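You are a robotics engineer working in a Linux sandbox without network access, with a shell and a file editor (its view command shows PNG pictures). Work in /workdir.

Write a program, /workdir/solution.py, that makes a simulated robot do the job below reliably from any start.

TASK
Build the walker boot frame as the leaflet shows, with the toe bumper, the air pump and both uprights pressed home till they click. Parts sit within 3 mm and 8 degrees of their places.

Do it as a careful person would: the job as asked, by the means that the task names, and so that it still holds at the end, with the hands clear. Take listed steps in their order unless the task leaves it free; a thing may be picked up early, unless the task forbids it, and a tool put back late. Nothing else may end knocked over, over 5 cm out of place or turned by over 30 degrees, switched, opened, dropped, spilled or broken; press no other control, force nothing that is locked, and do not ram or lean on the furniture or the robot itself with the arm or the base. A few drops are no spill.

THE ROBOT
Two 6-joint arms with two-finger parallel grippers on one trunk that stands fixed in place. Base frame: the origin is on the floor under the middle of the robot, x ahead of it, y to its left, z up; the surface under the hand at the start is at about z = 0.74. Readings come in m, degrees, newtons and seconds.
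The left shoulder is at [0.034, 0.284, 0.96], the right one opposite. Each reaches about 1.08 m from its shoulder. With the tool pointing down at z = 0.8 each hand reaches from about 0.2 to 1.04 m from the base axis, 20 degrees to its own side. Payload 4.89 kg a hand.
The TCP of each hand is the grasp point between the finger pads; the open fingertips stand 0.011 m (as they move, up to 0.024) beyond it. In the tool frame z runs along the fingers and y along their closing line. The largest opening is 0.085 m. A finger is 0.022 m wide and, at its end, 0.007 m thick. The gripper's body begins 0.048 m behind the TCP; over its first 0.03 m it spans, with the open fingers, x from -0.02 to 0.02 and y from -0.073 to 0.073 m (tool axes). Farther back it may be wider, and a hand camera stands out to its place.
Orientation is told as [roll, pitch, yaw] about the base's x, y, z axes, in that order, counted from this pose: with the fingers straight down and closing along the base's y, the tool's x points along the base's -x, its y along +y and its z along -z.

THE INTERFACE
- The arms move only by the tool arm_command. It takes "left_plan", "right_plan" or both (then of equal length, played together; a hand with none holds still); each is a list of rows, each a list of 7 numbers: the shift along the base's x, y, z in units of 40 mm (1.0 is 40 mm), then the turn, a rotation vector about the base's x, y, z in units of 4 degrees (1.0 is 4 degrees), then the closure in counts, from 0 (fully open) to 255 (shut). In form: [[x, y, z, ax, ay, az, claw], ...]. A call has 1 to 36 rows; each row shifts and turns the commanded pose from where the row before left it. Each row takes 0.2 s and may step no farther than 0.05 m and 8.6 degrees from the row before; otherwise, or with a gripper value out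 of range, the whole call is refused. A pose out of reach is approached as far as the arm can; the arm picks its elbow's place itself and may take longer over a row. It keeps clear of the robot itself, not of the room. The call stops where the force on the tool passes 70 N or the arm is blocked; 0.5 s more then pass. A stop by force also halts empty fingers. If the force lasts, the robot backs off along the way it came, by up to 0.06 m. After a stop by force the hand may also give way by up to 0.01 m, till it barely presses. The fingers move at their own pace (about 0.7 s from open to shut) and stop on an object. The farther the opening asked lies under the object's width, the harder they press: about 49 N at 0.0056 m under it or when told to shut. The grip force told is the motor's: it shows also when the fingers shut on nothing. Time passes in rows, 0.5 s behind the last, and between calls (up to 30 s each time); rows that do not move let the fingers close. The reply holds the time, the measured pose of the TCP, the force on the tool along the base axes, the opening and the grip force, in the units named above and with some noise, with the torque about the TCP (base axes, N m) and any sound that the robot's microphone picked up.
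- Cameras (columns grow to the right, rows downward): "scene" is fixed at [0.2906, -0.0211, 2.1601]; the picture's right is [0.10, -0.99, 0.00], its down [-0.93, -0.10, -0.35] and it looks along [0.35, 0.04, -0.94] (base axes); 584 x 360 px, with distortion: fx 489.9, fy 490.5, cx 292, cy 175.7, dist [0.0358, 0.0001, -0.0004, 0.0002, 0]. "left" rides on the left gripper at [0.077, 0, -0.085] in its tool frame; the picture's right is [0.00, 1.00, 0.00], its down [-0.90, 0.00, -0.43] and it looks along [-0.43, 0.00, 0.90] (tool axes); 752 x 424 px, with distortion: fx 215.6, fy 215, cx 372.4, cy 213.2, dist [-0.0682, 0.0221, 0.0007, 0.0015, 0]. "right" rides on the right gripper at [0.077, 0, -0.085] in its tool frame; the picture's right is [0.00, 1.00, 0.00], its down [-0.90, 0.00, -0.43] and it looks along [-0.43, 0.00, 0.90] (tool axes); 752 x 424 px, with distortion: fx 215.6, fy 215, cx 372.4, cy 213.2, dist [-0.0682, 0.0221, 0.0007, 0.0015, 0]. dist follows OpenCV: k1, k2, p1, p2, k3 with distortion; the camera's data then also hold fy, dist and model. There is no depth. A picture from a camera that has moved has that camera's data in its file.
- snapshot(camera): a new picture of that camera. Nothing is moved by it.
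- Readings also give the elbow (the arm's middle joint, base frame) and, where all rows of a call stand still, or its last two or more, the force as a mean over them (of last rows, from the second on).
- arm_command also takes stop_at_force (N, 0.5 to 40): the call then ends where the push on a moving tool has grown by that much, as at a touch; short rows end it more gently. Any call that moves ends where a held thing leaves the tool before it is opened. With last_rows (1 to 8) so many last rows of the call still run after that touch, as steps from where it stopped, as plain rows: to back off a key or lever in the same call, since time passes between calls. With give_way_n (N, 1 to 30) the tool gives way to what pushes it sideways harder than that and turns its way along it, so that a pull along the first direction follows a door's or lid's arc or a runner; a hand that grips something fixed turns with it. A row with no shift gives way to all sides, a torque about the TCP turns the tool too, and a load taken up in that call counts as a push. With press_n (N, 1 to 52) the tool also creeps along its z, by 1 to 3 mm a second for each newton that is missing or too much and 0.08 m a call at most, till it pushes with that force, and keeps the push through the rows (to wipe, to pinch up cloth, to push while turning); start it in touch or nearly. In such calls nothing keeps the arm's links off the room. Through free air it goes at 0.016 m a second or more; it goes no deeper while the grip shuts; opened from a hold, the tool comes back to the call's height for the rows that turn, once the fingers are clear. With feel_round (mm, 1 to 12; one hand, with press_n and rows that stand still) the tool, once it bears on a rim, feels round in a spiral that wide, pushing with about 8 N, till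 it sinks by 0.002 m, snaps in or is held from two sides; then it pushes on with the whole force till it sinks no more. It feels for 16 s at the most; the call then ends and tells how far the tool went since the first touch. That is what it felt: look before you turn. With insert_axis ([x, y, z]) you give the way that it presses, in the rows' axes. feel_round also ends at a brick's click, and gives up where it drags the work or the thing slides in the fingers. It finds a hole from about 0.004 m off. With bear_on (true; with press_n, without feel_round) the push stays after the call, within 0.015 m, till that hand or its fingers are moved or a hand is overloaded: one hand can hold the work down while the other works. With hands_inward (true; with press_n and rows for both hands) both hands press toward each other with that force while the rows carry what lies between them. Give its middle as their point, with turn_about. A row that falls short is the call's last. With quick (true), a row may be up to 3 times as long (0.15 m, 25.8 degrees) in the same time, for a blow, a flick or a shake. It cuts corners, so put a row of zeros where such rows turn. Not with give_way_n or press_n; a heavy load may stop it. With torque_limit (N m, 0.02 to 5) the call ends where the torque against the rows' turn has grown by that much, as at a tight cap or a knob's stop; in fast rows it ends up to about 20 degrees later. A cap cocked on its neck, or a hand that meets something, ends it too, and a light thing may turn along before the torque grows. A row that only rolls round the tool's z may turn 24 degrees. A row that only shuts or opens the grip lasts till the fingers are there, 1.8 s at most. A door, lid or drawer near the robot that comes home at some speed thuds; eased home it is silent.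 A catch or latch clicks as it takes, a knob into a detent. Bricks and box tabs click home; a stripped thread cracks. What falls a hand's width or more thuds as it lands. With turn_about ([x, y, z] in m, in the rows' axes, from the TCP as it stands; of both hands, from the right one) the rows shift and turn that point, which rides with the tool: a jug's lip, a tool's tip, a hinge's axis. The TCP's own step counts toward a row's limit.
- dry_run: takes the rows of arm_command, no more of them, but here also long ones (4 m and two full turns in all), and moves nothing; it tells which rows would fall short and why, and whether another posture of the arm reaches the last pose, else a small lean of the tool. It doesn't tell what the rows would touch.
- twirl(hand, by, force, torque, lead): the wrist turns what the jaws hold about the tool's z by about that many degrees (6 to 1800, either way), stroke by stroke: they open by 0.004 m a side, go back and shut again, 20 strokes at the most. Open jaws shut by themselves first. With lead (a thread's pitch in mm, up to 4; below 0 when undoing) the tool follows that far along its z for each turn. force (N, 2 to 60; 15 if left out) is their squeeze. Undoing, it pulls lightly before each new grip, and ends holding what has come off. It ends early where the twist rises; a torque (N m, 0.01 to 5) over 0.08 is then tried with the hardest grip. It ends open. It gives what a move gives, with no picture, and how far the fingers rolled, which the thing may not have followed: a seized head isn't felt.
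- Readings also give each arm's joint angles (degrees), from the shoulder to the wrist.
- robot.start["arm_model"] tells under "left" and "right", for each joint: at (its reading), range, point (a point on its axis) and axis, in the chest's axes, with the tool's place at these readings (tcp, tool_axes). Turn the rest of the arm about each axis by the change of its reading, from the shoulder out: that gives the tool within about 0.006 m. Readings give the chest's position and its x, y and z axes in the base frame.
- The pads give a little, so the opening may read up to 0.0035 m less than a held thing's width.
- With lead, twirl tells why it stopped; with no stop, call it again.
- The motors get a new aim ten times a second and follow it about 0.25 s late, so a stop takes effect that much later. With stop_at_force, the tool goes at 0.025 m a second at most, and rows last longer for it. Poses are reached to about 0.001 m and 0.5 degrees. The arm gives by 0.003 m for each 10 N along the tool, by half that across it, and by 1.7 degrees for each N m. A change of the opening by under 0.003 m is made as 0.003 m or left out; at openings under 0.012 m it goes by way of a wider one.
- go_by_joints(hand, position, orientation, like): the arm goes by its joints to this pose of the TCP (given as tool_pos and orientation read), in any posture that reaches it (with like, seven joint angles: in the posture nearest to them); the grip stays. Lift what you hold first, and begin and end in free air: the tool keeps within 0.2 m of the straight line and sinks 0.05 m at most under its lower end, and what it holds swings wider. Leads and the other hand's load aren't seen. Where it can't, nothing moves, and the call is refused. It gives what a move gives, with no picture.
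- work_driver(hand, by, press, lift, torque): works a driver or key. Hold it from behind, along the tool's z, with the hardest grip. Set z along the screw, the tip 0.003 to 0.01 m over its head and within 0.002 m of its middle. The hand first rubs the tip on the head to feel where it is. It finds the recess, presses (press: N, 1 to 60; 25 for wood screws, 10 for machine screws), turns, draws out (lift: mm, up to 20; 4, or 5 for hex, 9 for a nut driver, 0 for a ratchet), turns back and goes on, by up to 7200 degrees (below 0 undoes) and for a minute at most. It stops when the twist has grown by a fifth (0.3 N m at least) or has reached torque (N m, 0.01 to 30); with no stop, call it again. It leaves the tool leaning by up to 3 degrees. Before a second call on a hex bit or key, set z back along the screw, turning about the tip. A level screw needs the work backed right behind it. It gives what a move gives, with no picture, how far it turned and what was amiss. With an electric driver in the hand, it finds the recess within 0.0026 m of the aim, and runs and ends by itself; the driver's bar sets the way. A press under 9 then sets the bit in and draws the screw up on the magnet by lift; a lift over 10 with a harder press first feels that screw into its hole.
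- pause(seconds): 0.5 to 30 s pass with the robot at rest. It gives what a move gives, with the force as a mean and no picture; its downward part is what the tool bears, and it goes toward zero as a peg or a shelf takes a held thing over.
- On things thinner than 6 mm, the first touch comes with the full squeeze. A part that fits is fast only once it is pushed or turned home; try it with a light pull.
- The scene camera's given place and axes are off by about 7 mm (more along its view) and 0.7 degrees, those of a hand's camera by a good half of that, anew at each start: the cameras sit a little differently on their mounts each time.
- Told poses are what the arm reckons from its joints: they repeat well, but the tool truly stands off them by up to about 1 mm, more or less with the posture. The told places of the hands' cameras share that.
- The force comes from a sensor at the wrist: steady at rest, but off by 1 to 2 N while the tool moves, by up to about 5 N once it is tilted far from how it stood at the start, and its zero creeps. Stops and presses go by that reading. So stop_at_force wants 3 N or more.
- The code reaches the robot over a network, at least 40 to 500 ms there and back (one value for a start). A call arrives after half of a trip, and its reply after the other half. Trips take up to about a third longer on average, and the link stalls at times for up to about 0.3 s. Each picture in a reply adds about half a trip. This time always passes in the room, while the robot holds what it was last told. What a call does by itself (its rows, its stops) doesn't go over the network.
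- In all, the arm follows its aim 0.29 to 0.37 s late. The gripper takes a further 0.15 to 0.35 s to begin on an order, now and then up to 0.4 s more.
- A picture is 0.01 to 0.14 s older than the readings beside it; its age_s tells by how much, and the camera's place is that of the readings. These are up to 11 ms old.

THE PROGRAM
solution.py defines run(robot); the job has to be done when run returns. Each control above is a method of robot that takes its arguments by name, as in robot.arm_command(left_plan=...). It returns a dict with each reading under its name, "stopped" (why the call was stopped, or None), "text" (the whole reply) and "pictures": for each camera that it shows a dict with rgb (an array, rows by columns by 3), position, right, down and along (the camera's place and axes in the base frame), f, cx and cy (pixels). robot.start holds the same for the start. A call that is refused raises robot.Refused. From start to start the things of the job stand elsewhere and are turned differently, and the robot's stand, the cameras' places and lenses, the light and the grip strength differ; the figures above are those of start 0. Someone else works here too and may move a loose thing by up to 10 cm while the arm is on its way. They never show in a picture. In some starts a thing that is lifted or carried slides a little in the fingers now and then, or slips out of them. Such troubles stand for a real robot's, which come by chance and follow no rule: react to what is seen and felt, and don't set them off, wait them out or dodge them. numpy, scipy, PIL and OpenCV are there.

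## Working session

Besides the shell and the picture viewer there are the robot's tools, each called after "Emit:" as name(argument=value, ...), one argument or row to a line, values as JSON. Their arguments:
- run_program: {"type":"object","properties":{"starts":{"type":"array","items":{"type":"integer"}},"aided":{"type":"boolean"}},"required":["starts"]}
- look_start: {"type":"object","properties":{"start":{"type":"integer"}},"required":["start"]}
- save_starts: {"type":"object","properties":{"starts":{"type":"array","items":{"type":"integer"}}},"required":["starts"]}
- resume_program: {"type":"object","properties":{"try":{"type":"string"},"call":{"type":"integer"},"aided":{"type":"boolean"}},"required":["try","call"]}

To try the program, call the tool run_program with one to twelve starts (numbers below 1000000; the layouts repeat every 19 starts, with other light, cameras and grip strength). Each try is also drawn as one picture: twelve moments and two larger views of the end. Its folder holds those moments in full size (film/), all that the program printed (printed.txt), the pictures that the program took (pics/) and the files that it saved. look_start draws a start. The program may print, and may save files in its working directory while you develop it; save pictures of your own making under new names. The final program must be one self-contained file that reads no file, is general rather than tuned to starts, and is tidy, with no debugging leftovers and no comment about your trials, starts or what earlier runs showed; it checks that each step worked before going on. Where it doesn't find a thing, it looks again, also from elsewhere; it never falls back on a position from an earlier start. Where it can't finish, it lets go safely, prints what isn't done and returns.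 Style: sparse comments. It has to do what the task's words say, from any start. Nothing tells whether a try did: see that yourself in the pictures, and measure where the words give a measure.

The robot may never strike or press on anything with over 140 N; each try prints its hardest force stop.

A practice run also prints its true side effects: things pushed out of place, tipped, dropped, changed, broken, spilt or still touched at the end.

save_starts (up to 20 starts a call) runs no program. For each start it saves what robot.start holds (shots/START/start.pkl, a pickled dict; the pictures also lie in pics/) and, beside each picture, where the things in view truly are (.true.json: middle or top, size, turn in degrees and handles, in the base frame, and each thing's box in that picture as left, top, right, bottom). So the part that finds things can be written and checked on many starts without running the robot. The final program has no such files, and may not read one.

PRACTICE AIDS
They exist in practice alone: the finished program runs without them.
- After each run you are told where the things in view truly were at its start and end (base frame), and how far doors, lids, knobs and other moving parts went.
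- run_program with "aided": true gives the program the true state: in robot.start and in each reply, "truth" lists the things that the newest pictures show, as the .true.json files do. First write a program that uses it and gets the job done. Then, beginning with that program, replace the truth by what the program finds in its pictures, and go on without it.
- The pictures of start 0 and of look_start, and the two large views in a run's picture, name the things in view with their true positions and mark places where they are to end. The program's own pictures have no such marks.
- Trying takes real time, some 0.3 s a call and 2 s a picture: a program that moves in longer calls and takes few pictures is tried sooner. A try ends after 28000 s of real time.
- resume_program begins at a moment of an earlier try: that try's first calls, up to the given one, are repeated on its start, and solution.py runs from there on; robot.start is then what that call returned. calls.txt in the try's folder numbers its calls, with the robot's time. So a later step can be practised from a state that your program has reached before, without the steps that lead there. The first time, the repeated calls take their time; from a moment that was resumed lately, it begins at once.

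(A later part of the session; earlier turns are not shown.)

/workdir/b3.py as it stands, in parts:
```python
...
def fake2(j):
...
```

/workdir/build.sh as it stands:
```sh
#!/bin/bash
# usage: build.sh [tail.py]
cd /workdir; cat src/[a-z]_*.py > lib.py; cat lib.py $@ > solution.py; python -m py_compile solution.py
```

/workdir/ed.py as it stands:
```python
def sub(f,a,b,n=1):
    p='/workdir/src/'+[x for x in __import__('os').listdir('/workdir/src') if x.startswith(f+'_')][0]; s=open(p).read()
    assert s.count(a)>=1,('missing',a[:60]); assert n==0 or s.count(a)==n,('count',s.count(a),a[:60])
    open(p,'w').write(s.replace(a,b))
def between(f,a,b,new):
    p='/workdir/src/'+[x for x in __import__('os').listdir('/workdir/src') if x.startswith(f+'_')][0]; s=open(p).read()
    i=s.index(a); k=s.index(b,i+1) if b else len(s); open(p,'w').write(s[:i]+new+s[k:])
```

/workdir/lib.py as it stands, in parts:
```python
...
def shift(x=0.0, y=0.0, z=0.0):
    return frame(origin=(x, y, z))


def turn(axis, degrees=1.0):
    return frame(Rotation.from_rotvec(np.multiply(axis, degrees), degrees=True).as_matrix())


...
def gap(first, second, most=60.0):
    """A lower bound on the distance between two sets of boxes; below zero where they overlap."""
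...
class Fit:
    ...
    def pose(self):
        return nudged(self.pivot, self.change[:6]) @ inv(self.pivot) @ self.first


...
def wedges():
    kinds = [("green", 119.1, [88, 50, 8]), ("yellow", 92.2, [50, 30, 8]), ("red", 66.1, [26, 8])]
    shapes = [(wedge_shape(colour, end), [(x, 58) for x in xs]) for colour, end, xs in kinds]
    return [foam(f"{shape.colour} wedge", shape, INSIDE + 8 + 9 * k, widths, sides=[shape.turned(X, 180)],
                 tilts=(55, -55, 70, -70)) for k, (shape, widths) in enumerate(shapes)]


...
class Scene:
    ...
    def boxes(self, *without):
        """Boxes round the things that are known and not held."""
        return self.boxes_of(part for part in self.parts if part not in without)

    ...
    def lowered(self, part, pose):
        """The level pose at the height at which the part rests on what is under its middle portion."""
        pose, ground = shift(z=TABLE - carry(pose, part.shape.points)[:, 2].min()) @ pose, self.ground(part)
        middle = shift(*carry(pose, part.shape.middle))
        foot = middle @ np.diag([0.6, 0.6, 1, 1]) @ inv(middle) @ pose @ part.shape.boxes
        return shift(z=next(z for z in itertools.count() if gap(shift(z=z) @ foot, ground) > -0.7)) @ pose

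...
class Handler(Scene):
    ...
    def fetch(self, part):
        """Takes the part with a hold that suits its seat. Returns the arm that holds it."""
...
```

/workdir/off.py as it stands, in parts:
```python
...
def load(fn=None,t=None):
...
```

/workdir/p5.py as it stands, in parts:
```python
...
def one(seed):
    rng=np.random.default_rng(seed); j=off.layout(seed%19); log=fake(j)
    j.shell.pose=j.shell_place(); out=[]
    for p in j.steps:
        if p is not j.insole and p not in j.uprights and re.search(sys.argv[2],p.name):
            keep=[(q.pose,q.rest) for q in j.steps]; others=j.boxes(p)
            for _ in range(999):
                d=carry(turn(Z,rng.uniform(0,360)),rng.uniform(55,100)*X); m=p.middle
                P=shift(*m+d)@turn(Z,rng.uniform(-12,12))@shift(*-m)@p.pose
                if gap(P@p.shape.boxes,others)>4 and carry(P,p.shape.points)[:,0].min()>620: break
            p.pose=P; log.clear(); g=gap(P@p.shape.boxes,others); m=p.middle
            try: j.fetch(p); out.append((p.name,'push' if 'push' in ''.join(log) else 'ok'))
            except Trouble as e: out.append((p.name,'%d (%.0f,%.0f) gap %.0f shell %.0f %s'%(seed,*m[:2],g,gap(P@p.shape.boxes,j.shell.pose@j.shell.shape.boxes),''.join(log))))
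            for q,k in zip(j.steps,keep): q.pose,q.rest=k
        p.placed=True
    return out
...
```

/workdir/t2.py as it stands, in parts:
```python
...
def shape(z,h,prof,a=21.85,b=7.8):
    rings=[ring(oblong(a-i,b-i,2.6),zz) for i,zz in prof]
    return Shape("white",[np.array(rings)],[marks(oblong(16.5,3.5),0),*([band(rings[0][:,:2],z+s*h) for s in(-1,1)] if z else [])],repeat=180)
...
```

```bash
cd /workdir && cat src/d_arm.py src/f_scene.py
```

```text
# ---------------------------------------------------------------- the arms

FULL_OPEN = 85.1
JOINTS = [0, 1, 3, 4, 5, 6]


def counts(opening):
    return int(np.clip(round(255 * (1 - opening / FULL_OPEN)), 0, 255))


def fingertip(opening):
    """How far the fingertips stand beyond the TCP."""
    return np.sqrt(57.5 ** 2 - (opening / 2 - 5.7) ** 2) - 33.0


def finger_boxes(opening):
    tip, inside = fingertip(opening), opening / 2
    boxes = [box((-20, 20), (-30, 30), (-92, -48)), box((-38, 38), (-38, 38), (-165, -92))]
    for s in (-1, 1):
        boxes += [box((-11, 11), (s * inside, s * (inside + 7)), (tip - 7, tip)),
                  box((-13.5, 13.5), (s * inside, s * (inside + 13.5)), (tip - 41, tip - 7)),
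                  box((-20, 20), (s * inside, s * (inside + 31)), (tip - 57, tip - 41)),
                  box((-20, 20), (0, s * max(inside + 31, 62)), (-95, tip - 57))]
    return np.array(boxes)


CAMERA_BOXES = np.array([MOUNT @ box((-30, 30), (-8, 42), (-35, 2)), box((-55, -35), (-25, 25), (-127, -80))])


@functools.lru_cache(maxsize=256)
def gripper_boxes(opening):
    return np.concatenate([finger_boxes(opening), CAMERA_BOXES])


class Arm:
    """One arm with its gripper and camera. Poses are kept in the frame that its camera reports."""

    def __init__(self, rig, name):
        self.rig, self.name = rig, name
        start = rig.reply
        model = start["arm_model"][name]
        chest = frame(np.transpose(start["chest axes"]), np.multiply(start["chest position"], 1000))
        self.rest = np.array(model["at"])[JOINTS]
        self.limits = np.array(model["range"])[JOINTS] + [4, -4]
        self.limits[2, 0] = 14
        self.pivots = carry(chest, np.array(model["point"])[JOINTS] * 1000)
        self.axes = unit(np.array(model["axis"])[JOINTS] @ chest[:3, :3].T)
        axes = Rotation.from_matrix(np.transpose(model["tool_axes"])).as_matrix()
        self.rest_tool = chest @ frame(axes, np.multiply(model["tcp"], 1000))
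        self.lens = Lens()
        self.bias, self.scatter, self.zero = np.zeros(6), np.zeros(6), np.zeros(3)
        self.claw = 0
        self.held = None
        self.see(start["pictures"][name])

    def reading(self, key):
        return np.array(self.rig.reply[f"{self.name}_{key}"])

    @property
    def told(self):
        axes = Rotation.from_euler("xyz", self.reading("orientation"), degrees=True).as_matrix()
        return frame(axes * [-1, 1, -1], self.reading("tool_pos") * 1000)

    @property
    def tool(self):
        return stepped(self.told, self.bias)

    @property
    def joints(self):
        return self.reading("joint angles")[JOINTS]

    @property
    def opening(self):
        return float(self.reading("grip_width")) * 1000

    @property
    def squeezing(self):
        return self.reading("grasp_force") > 0.6

    def see(self, picture):
        view = View(picture, self.lens, finger_boxes(self.opening))
        self.bias = stride(self.told, view.tool)
        return view

    def look(self):
        return self.see(self.rig.robot.snapshot(camera=self.name)["pictures"][self.name])

    def forward(self, joints):
        """The tool's pose, and each joint's pivot and axis."""
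        spins = Rotation.from_rotvec(self.axes * (joints - self.rest)[:, None], degrees=True).as_matrix()
        pose, pivots, axes = np.eye(4), [], []
        for spin, pivot, axis in zip(spins, self.pivots, self.axes):
            pivots.append(carry(pose, pivot))
            axes.append(pose[:3, :3] @ axis)
            pose = pose @ frame(spin, pivot - spin @ pivot)
        return pose @ self.rest_tool, np.array(pivots), np.array(axes)

    def within_reach(self, pose):
        """A rough test that spares the solving."""
        return norm(pose[:3, 3] - 300 * pose[:3, 2] - self.pivots[0]) < 1000

    def solve(self, goal):
        """The joint angles for a pose of the tool, or None where it is out of reach."""
        joints = self.rest.copy()
        across = self.rest_tool[:3, :3].T @ goal[:3, 0]
        joints[5] += heading(across) * np.sign(self.axes[5] @ self.rest_tool[:3, 2])
        for _ in range(25):
            tool, pivots, axes = self.forward(joints)
            miss = stride(tool, goal) * [1, 1, 1, 5, 5, 5]
            if norm(miss) < 0.2:
                joints[5] = (joints[5] + 180) % 360 - 180
                return joints if abs(joints[5]) < self.limits[5, 1] else None
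            slopes = np.r_[np.radians(np.cross(axes, tool[:3, 3] - pivots)).T, 5 * axes.T]
            change = np.linalg.solve(slopes.T @ slopes + 0.01 * np.eye(6), slopes.T @ miss)
            joints += change / max(1, abs(change).max() / 25)
            joints[:5] = np.clip(joints[:5], *self.limits[:5].T)
        return None

    def body(self, joints, opening=None, loaded=True):
        """Boxes round the forearm, the wrist, the gripper and what it holds."""
        tool, pivots, _ = self.forward(joints)
        links = [bar(pivots[2], pivots[3], 48, 45), bar(pivots[3], pivots[4], 42, 55),
                 bar(pivots[4], pivots[5], 42, 55), bar(pivots[5], carry(tool, -160 * Z), 40, 10)]
        boxes = [links, tool @ gripper_boxes(self.opening if opening is None else opening)]
        if self.held and loaded:
            boxes.append(tool @ self.held.grip @ self.held.shape.boxes)
        return np.concatenate(boxes)

    def send(self, strides, **options):
        """Plays rows given in mm and degrees. Returns why they were stopped, or None."""
        rows = [[*(row / [40, 40, 40, 4, 4, 4]).tolist(), self.claw] for row in np.array(strides, float)]
        self.scatter = np.zeros(6)
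        for first in range(0, len(rows), 36):
            plan = {f"{self.name}_plan": rows[first:first + 36]}
            try:
                self.rig.reply = self.rig.robot.arm_command(**plan, **options)
            except self.rig.robot.Refused as refusal:
                raise Trouble(f"a move was refused: {refusal}") from refusal
            sounds = str(self.rig.reply.get("heard"))
            self.rig.clicks += sounds.count("snap") - sounds.count("pop")
            if self.rig.reply["stopped"]:
                return self.rig.reply["stopped"]
        return None

    def step(self, by, pace=40.0, **options):
        by = np.r_[by, np.zeros(6 - len(by))]
        count = int(np.ceil(max(norm(by[:3]) / pace, norm(by[3:]) / 8, 1)))
        return self.send([by / count] * count, **options)

    def move(self, goal, pace=40.0, **options):
        """A straight move. Most of a small miss is chance, so the next move makes up for only a part of it."""
        stopped = self.step(stride(self.tool, goal) + self.scatter, pace, **options)
        if not stopped and apart(self.tool, goal)[0] < 1.5:
            self.scatter = 0.55 * stride(goal, self.tool)
        return stopped

    def tare(self):
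        self.zero = self.reading("force")

    @property
    def force(self):
        return self.reading("force") - self.zero

    def lean_on(self, push):
        """One step of the springy arm toward pressing straight down with this force."""
        axes = self.tool[:3, :3]
        by = axes @ np.diag([0.22, 0.22, 0.45]) @ axes.T @ (self.force - push * Z)
        self.step(by * min(1, 6 / norm(by)))

    def bear(self, push):
        for _ in range(14):
            if norm(self.force - push * Z) < 3.5 + 0.1 * push:
                break
            self.lean_on(push)

    def jaws(self, opening):
        """Soft things yield by fits and starts, which may end the call before the fingers are there."""
        self.claw = counts(opening)
        for _ in range(4):
            if not self.send(np.zeros((3, 6))):
                break

    def raised(self, pose, height):
        """Joint angles above a pose, drawn in toward the shoulder as far as the reach needs it."""
        inward = unit((self.pivots[0] - pose[:3, 3]) * [1, 1, 0])
        for back in range(0, int(height) + 1, 15):
            joints = self.solve(shift(*(back * inward + height * Z)) @ pose)
            if joints is not None:
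                return joints
        return None

    def course(self, stations):
        """Joint angles in small steps from station to station."""
        course = [stations[0]]
        for a, b in zip(stations, stations[1:]):
            poses = [self.forward(joints)[0] for joints in np.linspace(a, b, 7)]
            longest = max(max(np.divide(apart(p, q), (40, 7.5))) for p, q in zip(poses, poses[1:]))
            course += list(np.linspace(a, b, int(np.ceil(6.01 * longest)) + 1)[1:])
        return course

    def climb(self, start, end, obstacles):
        """Stations at which a load is lifted only as the things on its way need it, so that it cannot fall far."""
        poses = np.array([self.forward(joints)[0] for joints in np.linspace(start, end, 9)])
        poses[:, 2, 3] = poses[0, 2, 3]
        height = 15
        for pair in zip(poses, poses[1:]):
            for height in range(height, 400, 20):
                above = [self.raised(pose, height) for pose in pair]
                if all(joints is not None and gap(self.body(joints), obstacles, 30) > 23 for joints in above):
                    break
            yield above[0]

    def ways(self, goal, start, end, obstacles):
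        """The stations of several ways to the goal, the lowest first."""
        low, high = sorted((self.tool[2, 3], goal[2, 3]))
        if self.held and goal[2, 3] > low + 60:
            yield [start, *self.climb(start, end, obstacles), end]
        for level in [low, *(high + np.array([0, 30, 60, 110, 170, 240]))]:
            up, down = ([self.raised(pose, height) for height in np.arange(level - pose[2, 3], 5, -60)]
                        for pose in (self.tool, goal))
            yield [start, *up[::-1], *down, end]

    def route(self, goal, obstacles):
        """The lowest course to the goal that keeps clear of the obstacles, or None."""
        start, end = self.joints, self.solve(goal)
        if end is None:
            return None
        ends = [(self.forward(joints)[0][:3, 3], gap(self.body(joints), obstacles)) for joints in (start, end)]

        def clear(joints, margin):
            place = self.forward(joints)[0][:3, 3]
            wanted = min(margin, *(room - 1 + 0.2 * max(0, norm(place - near) - 60) for near, room in ends))
            return gap(self.body(joints), obstacles, 20) >= wanted

        for margin in (18, 9, 4):
            for stations in self.ways(goal, start, end, obstacles):
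                if all(joints is not None for joints in stations):
                    course = self.course(stations)
                    halves = [(a + b) / 2 for a, b in zip(course, course[1:])]
                    if all(clear(joints, margin) for joints in course[1:-1] + halves):
                        return course
        return None

    def travel(self, goal, obstacles):
        course = self.route(goal, obstacles)
        if course is None:
            raise Trouble(f"the {self.name} arm finds no free way")
        poses = [self.forward(joints)[0] for joints in course]
        first, last = stride(poses[0], self.tool), stride(poses[-1], goal)
        poses = [stepped(pose, miss) for pose, miss in zip(poses, np.linspace(first, last, len(poses)))]
        stopped = self.send([stride(a, b) for a, b in zip(poses, poses[1:])])
        if not stopped and apart(self.tool, goal)[0] > 3:
            stopped = self.move(goal)
        if stopped:
            raise Trouble(f"the {self.name} arm was stopped: {stopped}")


# ---------------------------------------------------------------- keeping track of the things

ROOM = [box((600, 1300), (-700, 700), (600, TABLE)), box((1115, 1300), (380, 700), (600, 870)),
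        box((1240, 1300), (-700, 700), (600, 1300))]
UNSEEN = [box((600, 1300), (-700, 700), (600, 840)), box((1060, 1300), (-700, 700), (600, 1000))]
SURVEY = {"left": [(790, 410), (960, 300), (900, 70), (730, 150)], "right": [(770, -310), (940, -260), (760, -80)]}
FARTHER = [(1040, 140), (1020, -60), (680, 480), (680, -440), (1030, 480), (1000, -440)]
PARK = {"left": hand_pose((560, 480, 1000), 180), "right": hand_pose((560, -480, 1000), 180)}
OVERHEAD = [(180, lean) for lean in (0, 10, 20, 30, 40)]
AROUND = list(itertools.product(range(0, 360, 30), range(-45, 31, 15)))
ROUGHLY, LOOSELY, CLOSELY = (5, 5, 4, 0.5, 0.5, 5), (4, 4, 0.8, 0.2, 0.2, 4), (1.5, 1.5, 0.6, 0.15, 0.15, 1.5)


class Scene:
    """The robot and what it knows of the table."""

    def __init__(self, robot):
        self.robot, self.reply = robot, robot.start
        self.left, self.right = self.arms = Arm(self, "left"), Arm(self, "right")
        self.shell = Part("shell", shell_shape())
        self.leaflet = Part("leaflet", leaflet_shape())
        self.board = Part("board", board_shape())
        self.insole, self.pump, self.bumper, self.uprights = insole(), pump(), bumper(), uprights()
        self.foams = [self.insole, *wedges()]
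        self.sleeves = (sleeves("wide guide", guide_shape("black", 75, 39.2), 85, shoulder=65)
                        + sleeves("narrow guide", guide_shape("blue", 69, 33.2), 150)
                        + sleeves("tip", tip_shape(), 199, through=False))
        self.steps = [*self.foams, self.pump, self.bumper, *self.uprights, *self.sleeves]
        self.parts = [self.shell, self.leaflet, *self.steps, self.board]
        self.surveyed = False
        self.focus = None
        self.clicks = self.picks = 0

    def other(self, arm):
        return self.right if arm is self.left else self.left

    def where(self, part):
        return self.shell.pose @ part.seat if part.placed else part.pose

    def fitted(self):
        return [part for part in self.steps if part.placed]

    def loose(self):
        return [part for part in self.steps if part.pose is not None and part.grip is None and not part.placed]

    def boxes(self, *without):
        """Boxes round the things that are known and not held."""
        return self.boxes_of(part for part in self.parts if part not in without)

    def boxes_of(self, parts):
        known = [part for part in parts if part.placed or part.pose is not None and part.grip is None]
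        return np.concatenate([np.empty((0, 4, 4))] + [self.where(part) @ part.shape.boxes for part in known])

    def ground(self, part):
        """Boxes round the flat things on which the part may lie."""
        flats = [flat for flat in (self.board, *self.foams) if flat is not part]
        return np.concatenate([ROOM[:1], self.boxes_of(flats), self.shell.pose @ self.shell.shape.boxes[:1]])

    def upstanding(self, part):
        """Boxes round all else that is about the part."""
        return np.concatenate([ROOM[1:], self.boxes(part, self.board, self.shell, *self.foams),
                               self.shell.pose @ self.shell.shape.boxes[1:]])

    def obstacles(self, arm):
        other = self.other(arm)
        return np.concatenate([ROOM + UNSEEN * (not self.surveyed), self.boxes(), other.body(other.joints)])

    def travel(self, arm, goal):
        arm.travel(goal, self.obstacles(arm))

    def parked(self, arm):
        return apart(arm.tool, PARK[arm.name])[0] < 5

    def park(self, arm):
        if not self.parked(arm):
            self.travel(arm, PARK[arm.name])

    def look(self, arm):
        """A picture in which the other arm counts as blocking the sight."""
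        view, other = arm.look(), self.other(arm)
        view.fingers = np.concatenate([view.fingers, other.body(other.joints)])
        return view

    def stands(self, arm, target, distances, stances):
        """The free poses of the tool from which its camera is aimed at the target."""
        obstacles = self.obstacles(arm)
        for distance, (side, lean) in itertools.product(distances, stances):
            goal = viewpoint(target, distance, side, lean)
            joints = arm.solve(goal)
            if joints is not None and gap(arm.body(joints), obstacles) > 12:
                yield goal

    def look_from(self, arm, goals):
        """A view from the first of these poses to which there is a way, or None."""
        obstacles = self.obstacles(arm)
        for goal in goals:
            if arm.route(goal, obstacles):
                arm.travel(goal, obstacles)
                return self.look(arm)
        return None

    def look_at(self, arm, target, distances=(300,), stances=OVERHEAD):
        return self.look_from(arm, self.stands(arm, target, distances, stances))

    def nearest_arm(self, place):
        """The arm nearest to the place, with its fingers open and the other one out of its way."""
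        arm = min(self.arms, key=lambda arm: norm(arm.pivots[0, :2] - place[:2]))
        self.park(self.other(arm))
        arm.claw = counts(60)
        return arm

    def look_around(self, arm, part, target):
        """Views of the part at the target, with nothing in between and from directions far apart."""
        points = target + 0.4 * part.shape.size.min() * np.vstack([np.eye(3), -np.eye(3)])
        blockers, views = self.upstanding(part), []

        def merit(goal):
            eye = carry(goal, MOUNT[:3, 3])
            novelty = min([0.5] + [norm(unit(eye - target) - unit(view.eye - target)) for view in views])
            return novelty - hidden(eye, points, blockers, 10).mean() - norm(eye - target) / 900 \
                - apart(arm.tool, goal)[1] / 1500

        goals = list(self.stands(arm, target, (190, 250, 320), AROUND))
        for _ in range(4):
            views += filter(None, [self.look_from(arm, sorted(goals, key=merit, reverse=True)[:8])])
        return views

    def overviews(self, near):
        """Views from above a place, then from all over the table."""
        near = np.clip(near[:2], *WORKTOP)
        for place in [near, *sorted([*SURVEY["left"], *SURVEY["right"], *FARTHER], key=lambda p: norm(p - near))]:
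            place = np.array([*place, TABLE])
            arm = self.nearest_arm(place)
            view = self.look_at(arm, place, (300, 380, 440))
            if view:
                yield arm, view, place

    def find(self, part, views, corners=WORKTOP, spread=LOOSELY):
        """Searches the views for the part, resting as it did, and notes its pose. Says whether it was there."""
        aboard = self.fitted() if part is self.shell else []
        taken = self.boxes(*self.parts) if part is self.board else self.boxes(part, self.board, *aboard)
        sightings = []
        for view in views:
            for score, pose in spot(view, part.shape, part.rest, taken, corners)[:3]:
                fit = adjust(Fit(part.shape, pose, spread, taken), [view])
                merit = (score + fit.support) * min(1, 0.7 + fit.seen / 100)
                if merit > 0.88 and gap(fit.pose @ part.shape.boxes, taken) > -4:
                    sightings.append((merit, fit.pose, view))
        best, least = None, 1.15 if part in (self.leaflet, self.board) else 1.3
        for merit, pose, _ in sightings:
            merit += 0.1 * len({view for _, other, view in sightings if apart(pose, other)[0] < 20})
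            if merit > least:
                best, least = pose, merit
        if best is not None:
            part.pose = best
        return best is not None

    def locate(self, part, near):
        for _, view, place in self.overviews(near):
            if self.find(part, [view], place[:2] + [[-220], [220]]):
                return view
        raise Trouble(f"the {part.name} was not found")

    def refresh(self, view):
        """Follows the loose parts in the view that have been moved."""
        for part in self.loose():
            blockers = self.boxes(part, self.board)
            if norm(part.middle - view.eye) < 450 and view.open_to(part.middle[None], blockers)[0]:
                fit = adjust(Fit(part.shape, part.pose, CLOSELY, blockers), [view])
                if fit.seen > 25 and fit.support < 0.4:
                    self.find(part, [view], part.around(130))

    def measure_board(self, views):
        board = self.board
        fit = Fit(board.shape, board.pose, (8, 8, 0.1, 0.02, 0.02, 2), self.boxes(board))
        if adjust(fit, views, (8, 5, 3, 1.5)).support > 0.3:
            board.pose = fit.pose

    def lowered(self, part, pose):
        """The level pose at the height at which the part rests on what is under its middle portion."""
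        pose, ground = shift(z=TABLE - carry(pose, part.shape.points)[:, 2].min()) @ pose, self.ground(part)
        middle = shift(*carry(pose, part.shape.middle))
        foot = middle @ np.diag([0.6, 0.6, 1, 1]) @ inv(middle) @ pose @ part.shape.boxes
        return shift(z=next(z for z in itertools.count() if gap(shift(z=z) @ foot, ground) > -0.7)) @ pose

    def work_out(self, part, views, eye, place):
        """How a part lies that the eye saw in front of the place, as a fit. Most lie flat on one of their faces."""
        shape, blockers = part.shape, self.boxes(self.board)
        half = 110 + 0.8 * shape.size.max()
        shadows = [Shadow(view, shape, self.upstanding(part), place, half, half / 130) for view in views]

        def best(poses, spread):
            fits = (adjust(Fit(shape, pose, spread, blockers), views) for pose in poses)
            likeliest = max(fits, key=lambda fit: fit.seen ** 0.5 * (fit.support - 0.35 + 0.015 * fit.pose[2, 2]))
            return hopped(likeliest, views, (6, 6, 0, 0, 0, 0), spread)

        flips = [np.eye(4), *(shape.turned(axis, 180) for axis in (X, Y, Z))]
        guesses = [pose @ flip for pose in outlined(shape, shadows, eye, place) for flip in flips]
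        free = best(guesses, (3, 3, 3, 6, 6, 6))
        level_axis = free.pose[:3, int(abs(free.pose[2, 0]) > 0.7)]
        middle = shift(*carry(free.pose, shape.middle)) @ turn(Z, heading(level_axis))
        flat = best([self.lowered(part, shift(x, y) @ middle @ frame(spin) @ shift(*-shape.middle))
                     for spin in Rotation.create_group("O").as_matrix() for x in (-7, 0, 7) for y in (-7, 0, 7)],
                    (4, 4, 1, 0.05, 0.05, 4))
        return flat if flat.support > free.support - 0.06 else free

    def search(self, part, near):
        """Looks for a part that may have fallen and lie anyhow."""
        part.last_seen, part.pose, tried = near, None, []
        for arm, view, middle in self.overviews(near):
            self.refresh(view)
            for place in Shadow(view, part.shape, self.upstanding(part), middle, 260, 2).peaks(3):
                if sum(norm(place - other) < 30 for other in tried) > 1:
                    continue
                tried.append(place)
                views = [view, *self.look_around(arm, part, place + 25 * unit(view.eye - place))]
                self.measure_board(views)
                fit = self.work_out(part, views, view.eye, place)
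                tinge = np.mean([view.tinge(part.shape, fit.pose, fit.blockers) for view in views])
                room = gap(fit.pose @ part.shape.boxes, self.boxes(self.board, self.shell, *self.uprights))
                if len(views) > 1 and fit.seen > 50 and fit.support > 0.5 and tinge > 0 \
                        and (room > -5 or part in self.foams):
                    part.pose = part.rest = fit.pose
                    return
        raise Trouble(f"the {part.name} was not found")

    def calibrate(self, arm):
        """Finds the camera's errors by viewing the insole from all round."""
        shape, target = self.insole.shape, self.insole.middle
        guesses = {}
        for side, lean, distance in [(180, 20, 190), (100, 0, 250), (60, -25, 170), (0, -30, 200), (-80, 0, 170),
                                     (-120, 20, 230)]:
            view = self.look_at(arm, target, [distance], [(side, lean), (side + 20, lean), (side, lean - 15)])
            if view and self.find(self.insole, [view], self.insole.around(30), ROUGHLY):
                guesses[view] = self.insole.pose
        if len(guesses) < 4:
            return False
        fit = Fit(shape, self.insole.settled(), (8, 8, 0.7, 0.2, 0.2, 3), self.boxes(*self.parts))
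        adjust(fit, list(guesses), (2, 3, 1.5, 1.5), arm.lens, guesses)
        self.insole.pose = fit.pose
        return fit.support > 0.75

    def take_stock(self):
        views = []
        for arm in self.arms:
            self.park(self.other(arm))
            views += filter(None, [self.look_at(arm, np.array([*place, TABLE])) for place in SURVEY[arm.name]])
        for part in self.parts:
            if not self.find(part, views, spread=ROUGHLY):
                views.append(self.locate(part, WORKTOP.mean(0)))
            part.pose = part.settled()
        self.surveyed = True
        for arm in self.arms[::-1]:
            for _ in range(3):
                self.park(self.other(arm))
                if self.calibrate(arm):
                    break
                arm.lens.errors = np.zeros(10)
                self.locate(self.insole, self.insole.middle)
            else:
                raise Trouble(f"the {arm.name} camera could not be checked against the insole")
        board = self.board
        for part in self.parts:
            if part not in (self.insole, board):
                self.find(part, views, part.around(25))
            part.pose = part.home = part.settled()
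        self.measure_board(views)
        if board.pose[:3, 0] @ (self.insole.middle - board.middle) < 0:
            board.pose = board.pose @ turn(Z, 180)
```

```bash
cd /workdir && cat b2.py; echo ------; cat b3.py; echo ------; cat off.py; echo -----; cat p2.py; echo ----; cat chk.py; head -20 e047.txt; sed -n '/^def wedge_shape/,/^def /p' src/b_shapes.py
```

```text
import off,lib,time,collections,sys
from lib import *
for fn in sys.argv[1:]:
    j=off.load(fn); p=next(p for p in j.steps if not p.placed); c=collections.Counter()
    for x in (5,15,26,38,50,70,88,100):
      for h in pinches(p.shape,[(np.array([x,0,4.5]),Y,58)],7):
        for a in j.arms:
            T=p.pose@h.tool
            if T[2,2]>-.45 or abs(T[2,1])>.6: continue
            U,B=j.ground(p),j.upstanding(p); G=[shift(*z*approach(T))@T@gripper_boxes(h.open) for z in (0,20,60,100,140)]
            if not all(gap(b,U,0)>-1 for b in G): c[x,'ground']+=1
            elif not all(gap(b,B,3)>1.5 for b in G): c[x,'beside']+=1
            else: c[x,'reach' if a.solve(T) is None or a.solve(shift(*50*approach(T))@T) is None else 'arm' if not j.fits(a,T,h,1.5,p) else 'sight' if not j.can_take(a,p.pose,h,1.5,p) else 'good']+=1
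    print(fn,dict(c))
------
import off,lib,time,sys
from lib import *
from p2 import fake
def fake2(j):
    log=fake(j)
    def put(arm,place):
        j.cur.pose=j.cur.rest=place; m=j.cur.middle; T=place@j.hold.tool
        log.append(f'>({m[0]:.0f},{m[1]:.0f},{m[2]:.0f} up{place[2,2]:.2f} lean{np.degrees(np.arccos(-T[2,2])):.0f} cam{T[2,0]:.1f})')
    pk=j.pick
    def pick(arm,part,hold,pose): j.hold=hold; pk(arm,part,hold,pose); log.append('x%.0f'%carry(hold.tool,20*Z)[0])
    def search(p,near):
        if p is j.cur and abs(p.pose[2,2])<.9:
            for k in (55,-55,70,-70):
                P=p.pose@turn(Y,-k)
                if abs(P[2,2])>.999:
                    A=carry(p.pose,p.shape.points); B=carry(P,p.shape.points); low=A[:,2].argmin()
                    p.pose=p.rest=shift(*(A[low]-B[low])[:2],A[low,2]-B[:,2].min())@P; break
        log.append('S')
    j.pick,j.put_down,j.search=pick,put,search
    return log
if __name__=='__main__':
  for fn in sys.argv[1:]:
    j=off.load(fn); p=next(p for p in j.steps if not p.placed); log=fake2(j); t=time.time()
    try: j.fetch(p)
    except Trouble as e: log.append('!!')
    print(fn[9:],' '.join(log),'%.0fs'%(time.time()-t))
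------
"""Offline Job from a checkpoint."""
import pickle,glob,os,numpy as np,lib
from lib import *
np.set_printoptions(precision=1,suppress=True,linewidth=200)
def load(fn=None,t=None):
    if isinstance(fn,dict): S=fn
    else:
        fs=sorted(glob.glob('/workdir/ckpt/*.pkl'),key=os.path.getmtime)
        if t is not None: fs=[f for f in fs if abs(float(f[14:].split('_')[0])-t)<1]
        S=pickle.load(open(fn or fs[-1],'rb'))
    class R: start=S['start']
    j=Job(R); j.reply=S.get('reply',j.reply)
    for p,d in zip(j.parts,S['parts']): vars(p).update(d)
    for a,d in zip(j.arms,S['arms']):
        a.lens.errors,a.lens.tints,a.bias,a.claw=d['errors'],d['tints'],d['bias'],d['claw']; a.held=j.parts[d['held']] if d['held'] is not None else None
    vars(j).update(S['rest'])
    for p in j.parts:
        if p.home is None and p.pose is not None: p.home=p.settled()
    return j
import json
def layout(n):
    """Job with true poses of saved start n."""
    class R: start=pickle.load(open(f'/workdir/shots/{n}/start.pkl','rb'))
    j=Job(R); j.surveyed=True; T={}
    for f in glob.glob(f'/workdir/shots/{n}/pics/*.true.json'):
        d=json.load(open(f)); d=d if isinstance(d,list) else d.get('things') or list(d.values())[0]
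        for t in d: T[t['name'],tuple(np.round(t['centre'],3))]=t
    for t in T.values():
        k=[k for k in('shell','insole','green','yellow','red','tip','upright','wide','narrow','bumper','pump','board','leaflet') if k in t['name']]
        if not k: continue
        k=k[0]; c=np.array(t['centre'])*1000
        p=[p for p in j.parts if k in p.name and p.pose is None]
        if not p: continue
        p=p[0]; s=p.shape
        if k=='upright': p.pose=shift(*c)@turn(Z,t['yaw']+90)@shift(-107.5)
        elif k=='leaflet': p.pose=shift(c[0],c[1],740)@turn(Z,t['yaw'])@shift(0,-84)
        else: p.pose=shift(c[0],c[1],758 if k=='insole' else 740)@turn(Z,t['yaw'])@shift(-s.middle[0]*(k in('insole','green','yellow','red')))
        p.home=p.pose
    if j.board.pose[:3,0]@(j.insole.middle-j.board.middle)<0: j.board.pose=j.board.pose@turn(Z,180)
    return j
-----
"""offline plan of the whole build for saved layouts"""
import off,time,sys
from lib import *
def fake(j):
    log=[]
    def pick(arm,part,hold,pose):
        T=pose@hold.tool; log.append(f"{arm.name[0]}{'xyz'[abs(hold.tool[:3,1]).argmax()]}{np.degrees(np.arccos(min(1,-T[2,2]))):.0f}r{hold.rank}"); part.pose=pose; j.cur=part
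    def put(arm,place): j.cur.pose=j.cur.rest=place; m=j.cur.middle; log.append(f'>({m[0]:.0f},{m[1]:.0f},{m[2]:.0f})')
    def push(arm,part,start,by):
        log.append('push(%.0f,%.0f)'%tuple(by[:2])); part.pose=shift(*by-5*unit(by))@part.pose
        if part is j.bumper and part.pose[2,2]<.7: m=part.middle; part.pose=part.rest=shift(m[0],m[1],740)@turn(Z,heading(part.pose[:3,1])-90)
    j.search=lambda *a: log.append("push"); j.pick,j.put_down=pick,put; return log
if __name__=='__main__':
  for n in map(int,sys.argv[1:]):
    t=time.time(); j=off.layout(n); log=fake(j)
    try:
        j.shell.pose=j.shell_place(); log.append(str(j.shell.pose[:2,3].round())+'%.0f'%heading(j.shell.pose[:3,0]))
        for p in j.steps: log.append('|'); j.fetch(p); p.placed=True
    except Trouble as e: log.append('!!'+str(e))
    print(n,''.join(log),'%.0fs'%(time.time()-t))
----
"""End states (mm; order: shell insole green yellow red wide narrow tip wide narrow tip bumper pump upright upright)."""
import sys,numpy as np
from lib import *
import pickle
class R: start=pickle.load(open('shots/0/start.pkl','rb'))
j=Job(R); seat={p.name:carry(p.seat,p.shape.middle) for p in j.steps}
names='insole green yellow red wide narrow tip wide narrow tip bumper pump upright upright'.split()
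for line in open(sys.argv[1]):
    n,rest=line.split(':'); V=np.array([v.split() for v in rest.split(';')],float); S=V[0]
    d=V[11,:2]-V[12,:2]; yaw=heading(d); T=inv(shift(S[0],S[1],740)@turn(Z,yaw)); out=[]; used=set()
    for k,v in zip(names,V[1:]):
        c=carry(T,v[:3]); name=min((m for m in seat if k in m),key=lambda m:norm(seat[m]-c)); used.add(name)
        e=c-seat[name]; a=0 if k=='pump' else (v[3]-yaw+90)%180-90 if k in('wide','narrow','tip','upright') else v[3]-yaw
        out.append((norm(e),abs(a),name,e))
    w=max(out,key=lambda o:o[0]); print(n,len(used),'seats; worst %.1f mm'%w[0],w[2],w[3].round(1),'worst turn %.1f'%max(o[1] for o in out))
1046: 895 81 787 -78;896 75 776 -78;885 123 784 -79;883 137 793 -79;880 151 802 -78;826 114 884 -78;945 139 949 -78;826 113 996 -78;945 139 884 102;826 114 949 102;945 139 996 102;926 -63 790 -78;864 224 817 0;826 114 893 -78;945 139 893 -78
1047: 894 81 787 -78;895 74 776 -78;884 124 784 -78;882 137 793 -78;879 150 802 -78;824 114 884 -78;944 140 949 103;825 113 996 103;944 140 884 -78;825 113 949 103;944 139 996 102;926 -63 790 -78;863 225 817 0;825 114 892 -78;944 140 893 -78
1048: 905 80 787 -78;906 73 776 -78;895 123 784 -78;893 135 793 -78;890 148 802 -78;836 113 884 -78;955 138 949 102;954 137 996 102;955 138 884 103;836 112 949 -78;836 112 996 102;936 -65 790 -78;874 223 817 0;955 138 893 -78;836 112 892 -78
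1049: 895 82 787 -77;898 75 776 -77;886 124 784 -77;883 137 793 -77;880 150 802 -77;945 141 884 103;826 114 949 103;944 140 996 103;826 113 884 -77;945 141 949 -77;826 113 996 103;929 -62 790 -78;862 224 817 0;944 141 893 -77;825 113 892 -77
1050: 896 80 787 -79;896 73 776 -79;887 123 784 -79;884 136 793 -79;881 149 802 -79;826 113 884 -79;827 114 949 101;946 137 996 101;946 137 884 -79;946 137 949 101;827 113 996 -79;924 -65 790 -78;867 224 817 0;827 114 893 -79;946 138 893 -79
1051: 895 81 787 -78;896 74 776 -78;886 123 784 -78;883 137 793 -78;880 149 802 -78;825 113 884 -78;945 139 949 102;946 139 996 102;945 140 884 103;825 113 949 102;826 113 996 -78;926 -63 790 -78;864 224 817 0;826 114 893 -78;945 139 893 -78
1052: 895 80 787 -78;897 74 776 -78;886 122 784 -78;884 136 793 -78;881 148 802 -78;826 113 884 -78;944 138 949 102;826 112 996 102;945 138 884 -78;825 112 949 102;945 138 996 102;926 -64 790 -78;865 223 817 0;826 113 893 -78;945 138 893 -78
1053: 896 82 787 -78;896 75 776 -78;886 124 784 -78;883 138 793 -78;881 150 802 -78;946 140 884 102;826 114 949 102;827 114 996 -78;827 114 884 -78;946 140 949 102;946 140 996 102;926 -63 790 -78;865 225 817 0;826 114 892 -78;945 140 893 -78
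1054: 895 81 787 -77;896 75 776 -77;885 124 784 -77;883 137 793 -78;880 150 802 -77;825 114 884 -77;825 114 949 -78;826 113 996 -77;945 140 884 103;944 140 949 103;944 140 996 103;927 -63 790 -77;863 224 817 0;825 113 893 -78;944 140 893 -78
1055: 896 80 787 -78;897 73 776 -78;886 122 784 -78;884 136 793 -78;881 148 802 -78;827 112 884 -78;826 112 949 -78;946 137 996 102;946 137 884 -78;946 138 949 102;826 112 996 -78;926 -65 790 -78;866 223 817 0;826 113 893 -78;946 138 893 -78
def wedge_shape(colour, end):
    half = [(end, 29, 1.5), (end - 26, 29, 9), *ring(arc(11.3, 29, 90, 180, 8), 9)]
    top = mirrored(half)
    return Shape(colour, [prism(top[:, :2], 0, top[:, 2])], peg_holes(9))


def upright_shape():
```

```bash
cd /workdir && export OMP_NUM_THREADS=1 && ./build.sh && ls runs/049_start*/stop_* && python b2.py runs/049_start{1056,1061,1064}/stop_*wedge.pkl && cat > b4.py <<'E'
import off,lib,time,sys
from lib import *
from b3 import fake2
j=off.load('runs/049_start1056/stop_red_wedge.pkl')
for p in j.foams[1:]: p.placed=False; p.pose=p.rest=p.home
for name in sys.argv[1:]:
  p=next(p for p in j.foams if name in p.name)
  for q in j.foams[1:]: q.placed=j.foams.index(q)<j.foams.index(p); q.pose=q.rest=q.home
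  for x,y,yaw in [(760,250,-80),(760,250,10),(760,250,100),(760,250,190),(900,330,-80),(900,330,100),(990,200,-80),(990,200,100),(990,200,10),(990,200,190)]:
    p.pose=p.rest=j.lowered(p,shift(x,y,760)@turn(Z,yaw)@turn(X,180)@shift(*-p.shape.middle))
    g=gap(p.pose@p.shape.boxes,j.boxes(p))
    log=fake2(j); t=time.time()
    try: j.fetch(p)
    except Trouble as e: log.append('!!')
    print(name,x,y,yaw,'gap %.0f'%g,' '.join(log),'%.0fs'%(time.time()-t),flush=True)
E
(python b4.py red > b4r.txt &  python b4.py yellow > b4y.txt; wait); cat b4r.txt b4y.txt
```

```text
runs/049_start1056/stop_red_wedge.pkl
runs/049_start1057/stop_green_wedge.pkl
runs/049_start1058/stop_green_wedge.pkl
runs/049_start1061/stop_yellow_wedge.pkl
runs/049_start1063/stop_green_wedge.pkl
runs/049_start1064/stop_green_wedge.pkl
runs/049_start1065/stop_green_wedge.pkl
runs/049_start1056/stop_red_wedge.pkl {(5, 'beside'): 48, (5, 'ground'): 24, (15, 'beside'): 48, (15, 'ground'): 24, (26, 'beside'): 56, (26, 'ground'): 16, (38, 'beside'): 48, (38, 'ground'): 24, (50, 'ground'): 48, (50, 'beside'): 24, (70, 'ground'): 60, (70, 'beside'): 12, (88, 'ground'): 60, (88, 'beside'): 12, (100, 'ground'): 56, (100, 'beside'): 16}
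runs/049_start1061/stop_yellow_wedge.pkl {(5, 'beside'): 8, (5, 'good'): 12, (5, 'reach'): 12, (5, 'ground'): 40, (15, 'ground'): 56, (15, 'good'): 8, (15, 'reach'): 8, (26, 'ground'): 72, (38, 'ground'): 68, (38, 'beside'): 4, (50, 'ground'): 52, (50, 'beside'): 20, (70, 'beside'): 36, (70, 'ground'): 36, (88, 'beside'): 40, (88, 'ground'): 32, (100, 'beside'): 52, (100, 'ground'): 20}
runs/049_start1064/stop_green_wedge.pkl {(5, 'ground'): 16, (5, 'beside'): 48, (15, 'ground'): 28, (15, 'beside'): 40, (26, 'ground'): 36, (26, 'beside'): 36, (38, 'ground'): 56, (38, 'beside'): 16, (50, 'ground'): 72, (70, 'ground'): 72, (88, 'ground'): 68, (100, 'ground'): 60, (100, 'beside'): 4}
red 760 250 -80 gap -7 ly49r3 x9 >(760,48,788 up0.34 lean62 cam0.9) S ly0r0 x26 7s
red 760 250 10 gap -7 !! 9s
red 760 250 100 gap -7 ly57r3 x19 >(760,48,788 up0.34 lean53 cam-0.8) S ly0r0 x26 7s
red 760 250 190 gap -7 !! 10s
red 900 330 -80 gap 33 ly49r3 x9 >(760,48,788 up0.34 lean62 cam0.9) S ly0r0 x26 5s
red 900 330 100 gap 33 !! 9s
red 990 200 -80 gap 17 !! 9s
red 990 200 100 gap 17 ly47r3 x38 >(760,48,788 up0.34 lean63 cam-0.9) S ly0r0 x26 5s
red 990 200 10 gap 4 !! 11s
red 990 200 190 gap 4 !! 9s
yellow 760 250 -80 gap -7 !! 14s
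yellow 760 250 10 gap -7 !! 10s
yellow 760 250 100 gap -7 ly62r3 x54 >(769,48,800 up0.34 lean49 cam-0.8) S ly0r0 x50 9s
yellow 760 250 190 gap -7 !! 10s
yellow 900 330 -80 gap 27 !! 12s
yellow 900 330 100 gap 27 !! 12s
yellow 990 200 -80 gap 15 ly15r0 x2 >(728,48,763 up1.00 lean15 cam-0.3) S ly48r3 x-5 >(780,410,793 up0.34 lean62 cam-0.9) S ly0r0 x50 20s
yellow 990 200 100 gap 16 ly48r3 x46 >(780,490,793 up0.34 lean62 cam0.9) S ly0r0 x50 10s
yellow 990 200 10 gap -6 !! 19s
yellow 990 200 190 gap -6 !! 19s
```

```bash
cd /workdir && export OMP_NUM_THREADS=1 && python - <<'E'
from ed import *
sub('e','tilts=(55, -55, 70, -70)','tilts=(60, -60, 75, -75)')
E
sed -i 's/(55,-55,70,-70)/(60,-60,75,-75)/' b3.py; ./build.sh; (python b4.py red > b4r.txt &  python b4.py yellow > b4y.txt; wait); cat b4r.txt b4y.txt
```

```text
red 760 250 -80 gap -7 ly45r0 x21 >(764,48,788 up0.26 lean60 cam-0.9) S ly0r0 x26 1s
red 760 250 10 gap -7 ly45r0 x3 >(764,48,788 up0.26 lean60 cam-0.9) S ly0r0 x26 0s
red 760 250 100 gap -7 ly45r0 x31 >(764,48,788 up0.26 lean60 cam0.9) S ly0r0 x26 1s
red 760 250 190 gap -7 ly30r0 x6 >(690,420,744 up-1.00 lean30 cam0.5) ly45r0 x21 >(764,48,788 up0.26 lean60 cam-0.9) S ly0r0 x26 3s
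red 900 330 -80 gap 33 ly45r0 x21 >(764,48,788 up0.26 lean60 cam-0.9) S ly0r0 x26 1s
red 900 330 100 gap 33 ly45r0 x31 >(764,48,788 up0.26 lean60 cam0.9) S ly0r0 x26 1s
red 990 200 -80 gap 17 ly45r0 x21 >(764,48,788 up0.26 lean60 cam-0.9) S ly0r0 x26 0s
red 990 200 100 gap 17 ly45r0 x31 >(764,48,788 up0.26 lean60 cam0.9) S ly0r0 x26 0s
red 990 200 10 gap 4 ly13r3 x25 >(728,48,751 up-1.00 lean13 cam0.2) S ly45r0 x13 >(764,48,788 up0.26 lean60 cam0.9) S ly0r0 x26 12s
red 990 200 190 gap 4 ly15r0 x8 >(728,48,751 up-1.00 lean15 cam-0.3) ly45r0 x13 >(764,48,788 up0.26 lean60 cam0.9) S ly0r0 x26 3s
yellow 760 250 -80 gap -7 ly45r0 x45 >(773,48,801 up0.26 lean60 cam-0.9) S ly0r0 x50 1s
yellow 760 250 10 gap -7 ly45r0 x3 >(773,48,801 up0.26 lean60 cam-0.9) S ly0r0 x50 0s
yellow 760 250 100 gap -7 ly45r0 x55 >(773,48,801 up0.26 lean60 cam0.9) S ly0r0 x50 1s
yellow 760 250 190 gap -7 ly15r0 x8 >(728,48,751 up-1.00 lean15 cam0.3) ly45r0 x13 >(773,48,801 up0.26 lean60 cam0.9) S ly0r0 x50 3s
yellow 900 330 -80 gap 27 ly45r0 x45 >(773,48,801 up0.26 lean60 cam-0.9) S ly0r0 x50 1s
yellow 900 330 100 gap 27 ly45r0 x55 >(773,48,801 up0.26 lean60 cam0.9) S ly0r0 x50 1s
yellow 990 200 -80 gap 15 ly45r0 x25 >(773,48,801 up0.26 lean60 cam-0.9) S ly0r0 x50 1s
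yellow 990 200 100 gap 15 ly45r0 x55 >(773,48,801 up0.26 lean60 cam0.9) S ly0r0 x50 0s
yellow 990 200 10 gap -6 ly15r3 x54 >(728,48,751 up-1.00 lean15 cam-0.3) S ly45r0 x45 >(773,48,801 up0.26 lean60 cam-0.9) S ly0r0 x50 14s
yellow 990 200 190 gap -6 ly15r0 x30 >(728,48,751 up-1.00 lean15 cam-0.3) ly45r0 x13 >(773,48,801 up0.26 lean60 cam0.9) S ly0r0 x50 4s
```

```bash
cd /workdir && cat src/a_geom.py; grep -n "def approach" -A8 src/*.py
```

```text
"""Builds the walker boot frame in the leaflet's order. Lengths are in mm, angles in degrees."""
import functools
import itertools

import cv2
import numpy as np
from scipy.spatial.transform import Rotation

TABLE = 740.0
X, Y, Z = np.eye(3)
inv = np.linalg.inv
norm = np.linalg.norm


class Trouble(Exception):
    """A step did not work."""


# ---------------------------------------------------------------- geometry

def unit(v):
    return v / (norm(v, axis=-1, keepdims=True) + 1e-12)


def frame(axes=np.eye(3), origin=(0, 0, 0)):
    pose = np.eye(4)
    pose[:3, :3], pose[:3, 3] = axes, origin
    return pose


def shift(x=0.0, y=0.0, z=0.0):
    return frame(origin=(x, y, z))


def turn(axis, degrees=1.0):
    return frame(Rotation.from_rotvec(np.multiply(axis, degrees), degrees=True).as_matrix())


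def carry(pose, points):
    return np.asarray(points) @ pose[:3, :3].T + pose[:3, 3]


def nudged(pose, by):
    """The pose shifted by by[:3] and turned by by[3:] in its own axes."""
    return pose @ shift(*by[:3]) @ turn(by[3:])


def stride(a, b):
    """Shift and rotation vector from pose a to pose b, in the base's axes."""
    spin = Rotation.from_matrix(b[:3, :3] @ a[:3, :3].T).as_rotvec(degrees=True)
    return np.r_[b[:3, 3] - a[:3, 3], spin]


def stepped(pose, by):
    """The pose shifted by by[:3] and turned by by[3:] in the base's axes."""
    return frame(turn(by[3:])[:3, :3] @ pose[:3, :3], pose[:3, 3] + by[:3])


def apart(a, b):
    by = stride(a, b)
    return norm(by[:3]), norm(by[3:])


def heading(direction):
    return np.degrees(np.arctan2(direction[1], direction[0]))


def hand_pose(at, side, lean=0.0):
    """Fingers down, the camera toward the heading 'side', the wrist leaning toward the camera."""
    return shift(*at) @ turn(Z, side) @ turn(Y, lean) @ np.diag([1.0, -1.0, -1.0, 1.0])


def approach(tool):
    """The steepest way up from the tool's pose that keeps a part midway between the fingers."""
    return unit(Z - tool[2, 1] * tool[:3, 1])


def box(x, y, z):
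    """A box as the matrix that maps the cube from -1 to 1 onto it."""
    ends = np.array([x, y, z], float)
    return frame(np.diag(abs(ends[:, 1] - ends[:, 0]) / 2), ends.mean(1))


def bar(a, b, half, beyond=0.0):
    along = unit(np.subtract(b, a))
    across = unit(np.cross(along, Z if abs(along[2]) < 0.9 else X))
    length = norm(np.subtract(b, a)) / 2 + beyond
    return frame(np.c_[along * length, across * half, np.cross(along, across) * half], np.add(a, b) / 2)


def gap(first, second, most=60.0):
    """A lower bound on the distance between two sets of boxes; below zero where they overlap."""
    spans = [abs(boxes[:, :3, :3]).sum(2) for boxes in (first, second)]
    rough = abs(first[:, None, :3, 3] - second[None, :, :3, 3]) - spans[0][:, None] - spans[1][None]
    i, j = np.nonzero(rough.max(2) < most)
    if not len(i):
        return most
    a, b = first[i, :3, :3].swapaxes(1, 2), second[j, :3, :3].swapaxes(1, 2)
    axes = unit(np.concatenate([a, b, np.cross(a[:, :, None], b[:, None]).reshape(-1, 9, 3)], 1))
    sizes = abs(axes @ np.concatenate([a, b], 1).swapaxes(1, 2)).sum(2)
    offsets = abs(axes @ (first[i, :3, 3] - second[j, :3, 3])[..., None])[..., 0]
    return min(most, np.where(norm(axes, axis=2) > 0.99, offsets - sizes, -np.inf).max(1).min())


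def hidden(eye, points, boxes, slack=2.0):
    """Which points lie more than 'slack' behind the surface of a box, seen from the eye."""
    into, behind = inv(boxes), []
    start = (into[:, :3, :3] @ eye + into[:, :3, 3])[..., None]
    for sights in np.array_split(points - eye, len(points) // 300 + 1):
        rays = into[:, :3, :3] @ sights.T + 1e-12
        low, high = (-1 - start) / rays, (1 - start) / rays
        enter, leave = np.minimum(low, high).max(1), np.maximum(low, high).min(1)
        behind.append(((enter < leave) & (leave > 0) & (enter < 1 - slack / norm(sights, axis=1))).any(0))
    return np.concatenate(behind)


src/a_geom.py:73:def approach(tool):
src/a_geom.py-74-    """The steepest way up from the tool's pose that keeps a part midway between the fingers."""
src/a_geom.py-75-    return unit(Z - tool[2, 1] * tool[:3, 1])
src/a_geom.py-76-
src/a_geom.py-77-
src/a_geom.py-78-def box(x, y, z):
src/a_geom.py-79-    """A box as the matrix that maps the cube from -1 to 1 onto it."""
src/a_geom.py-80-    ends = np.array([x, y, z], float)
src/a_geom.py-81-    return frame(np.diag(abs(ends[:, 1] - ends[:, 0]) / 2), ends.mean(1))
```

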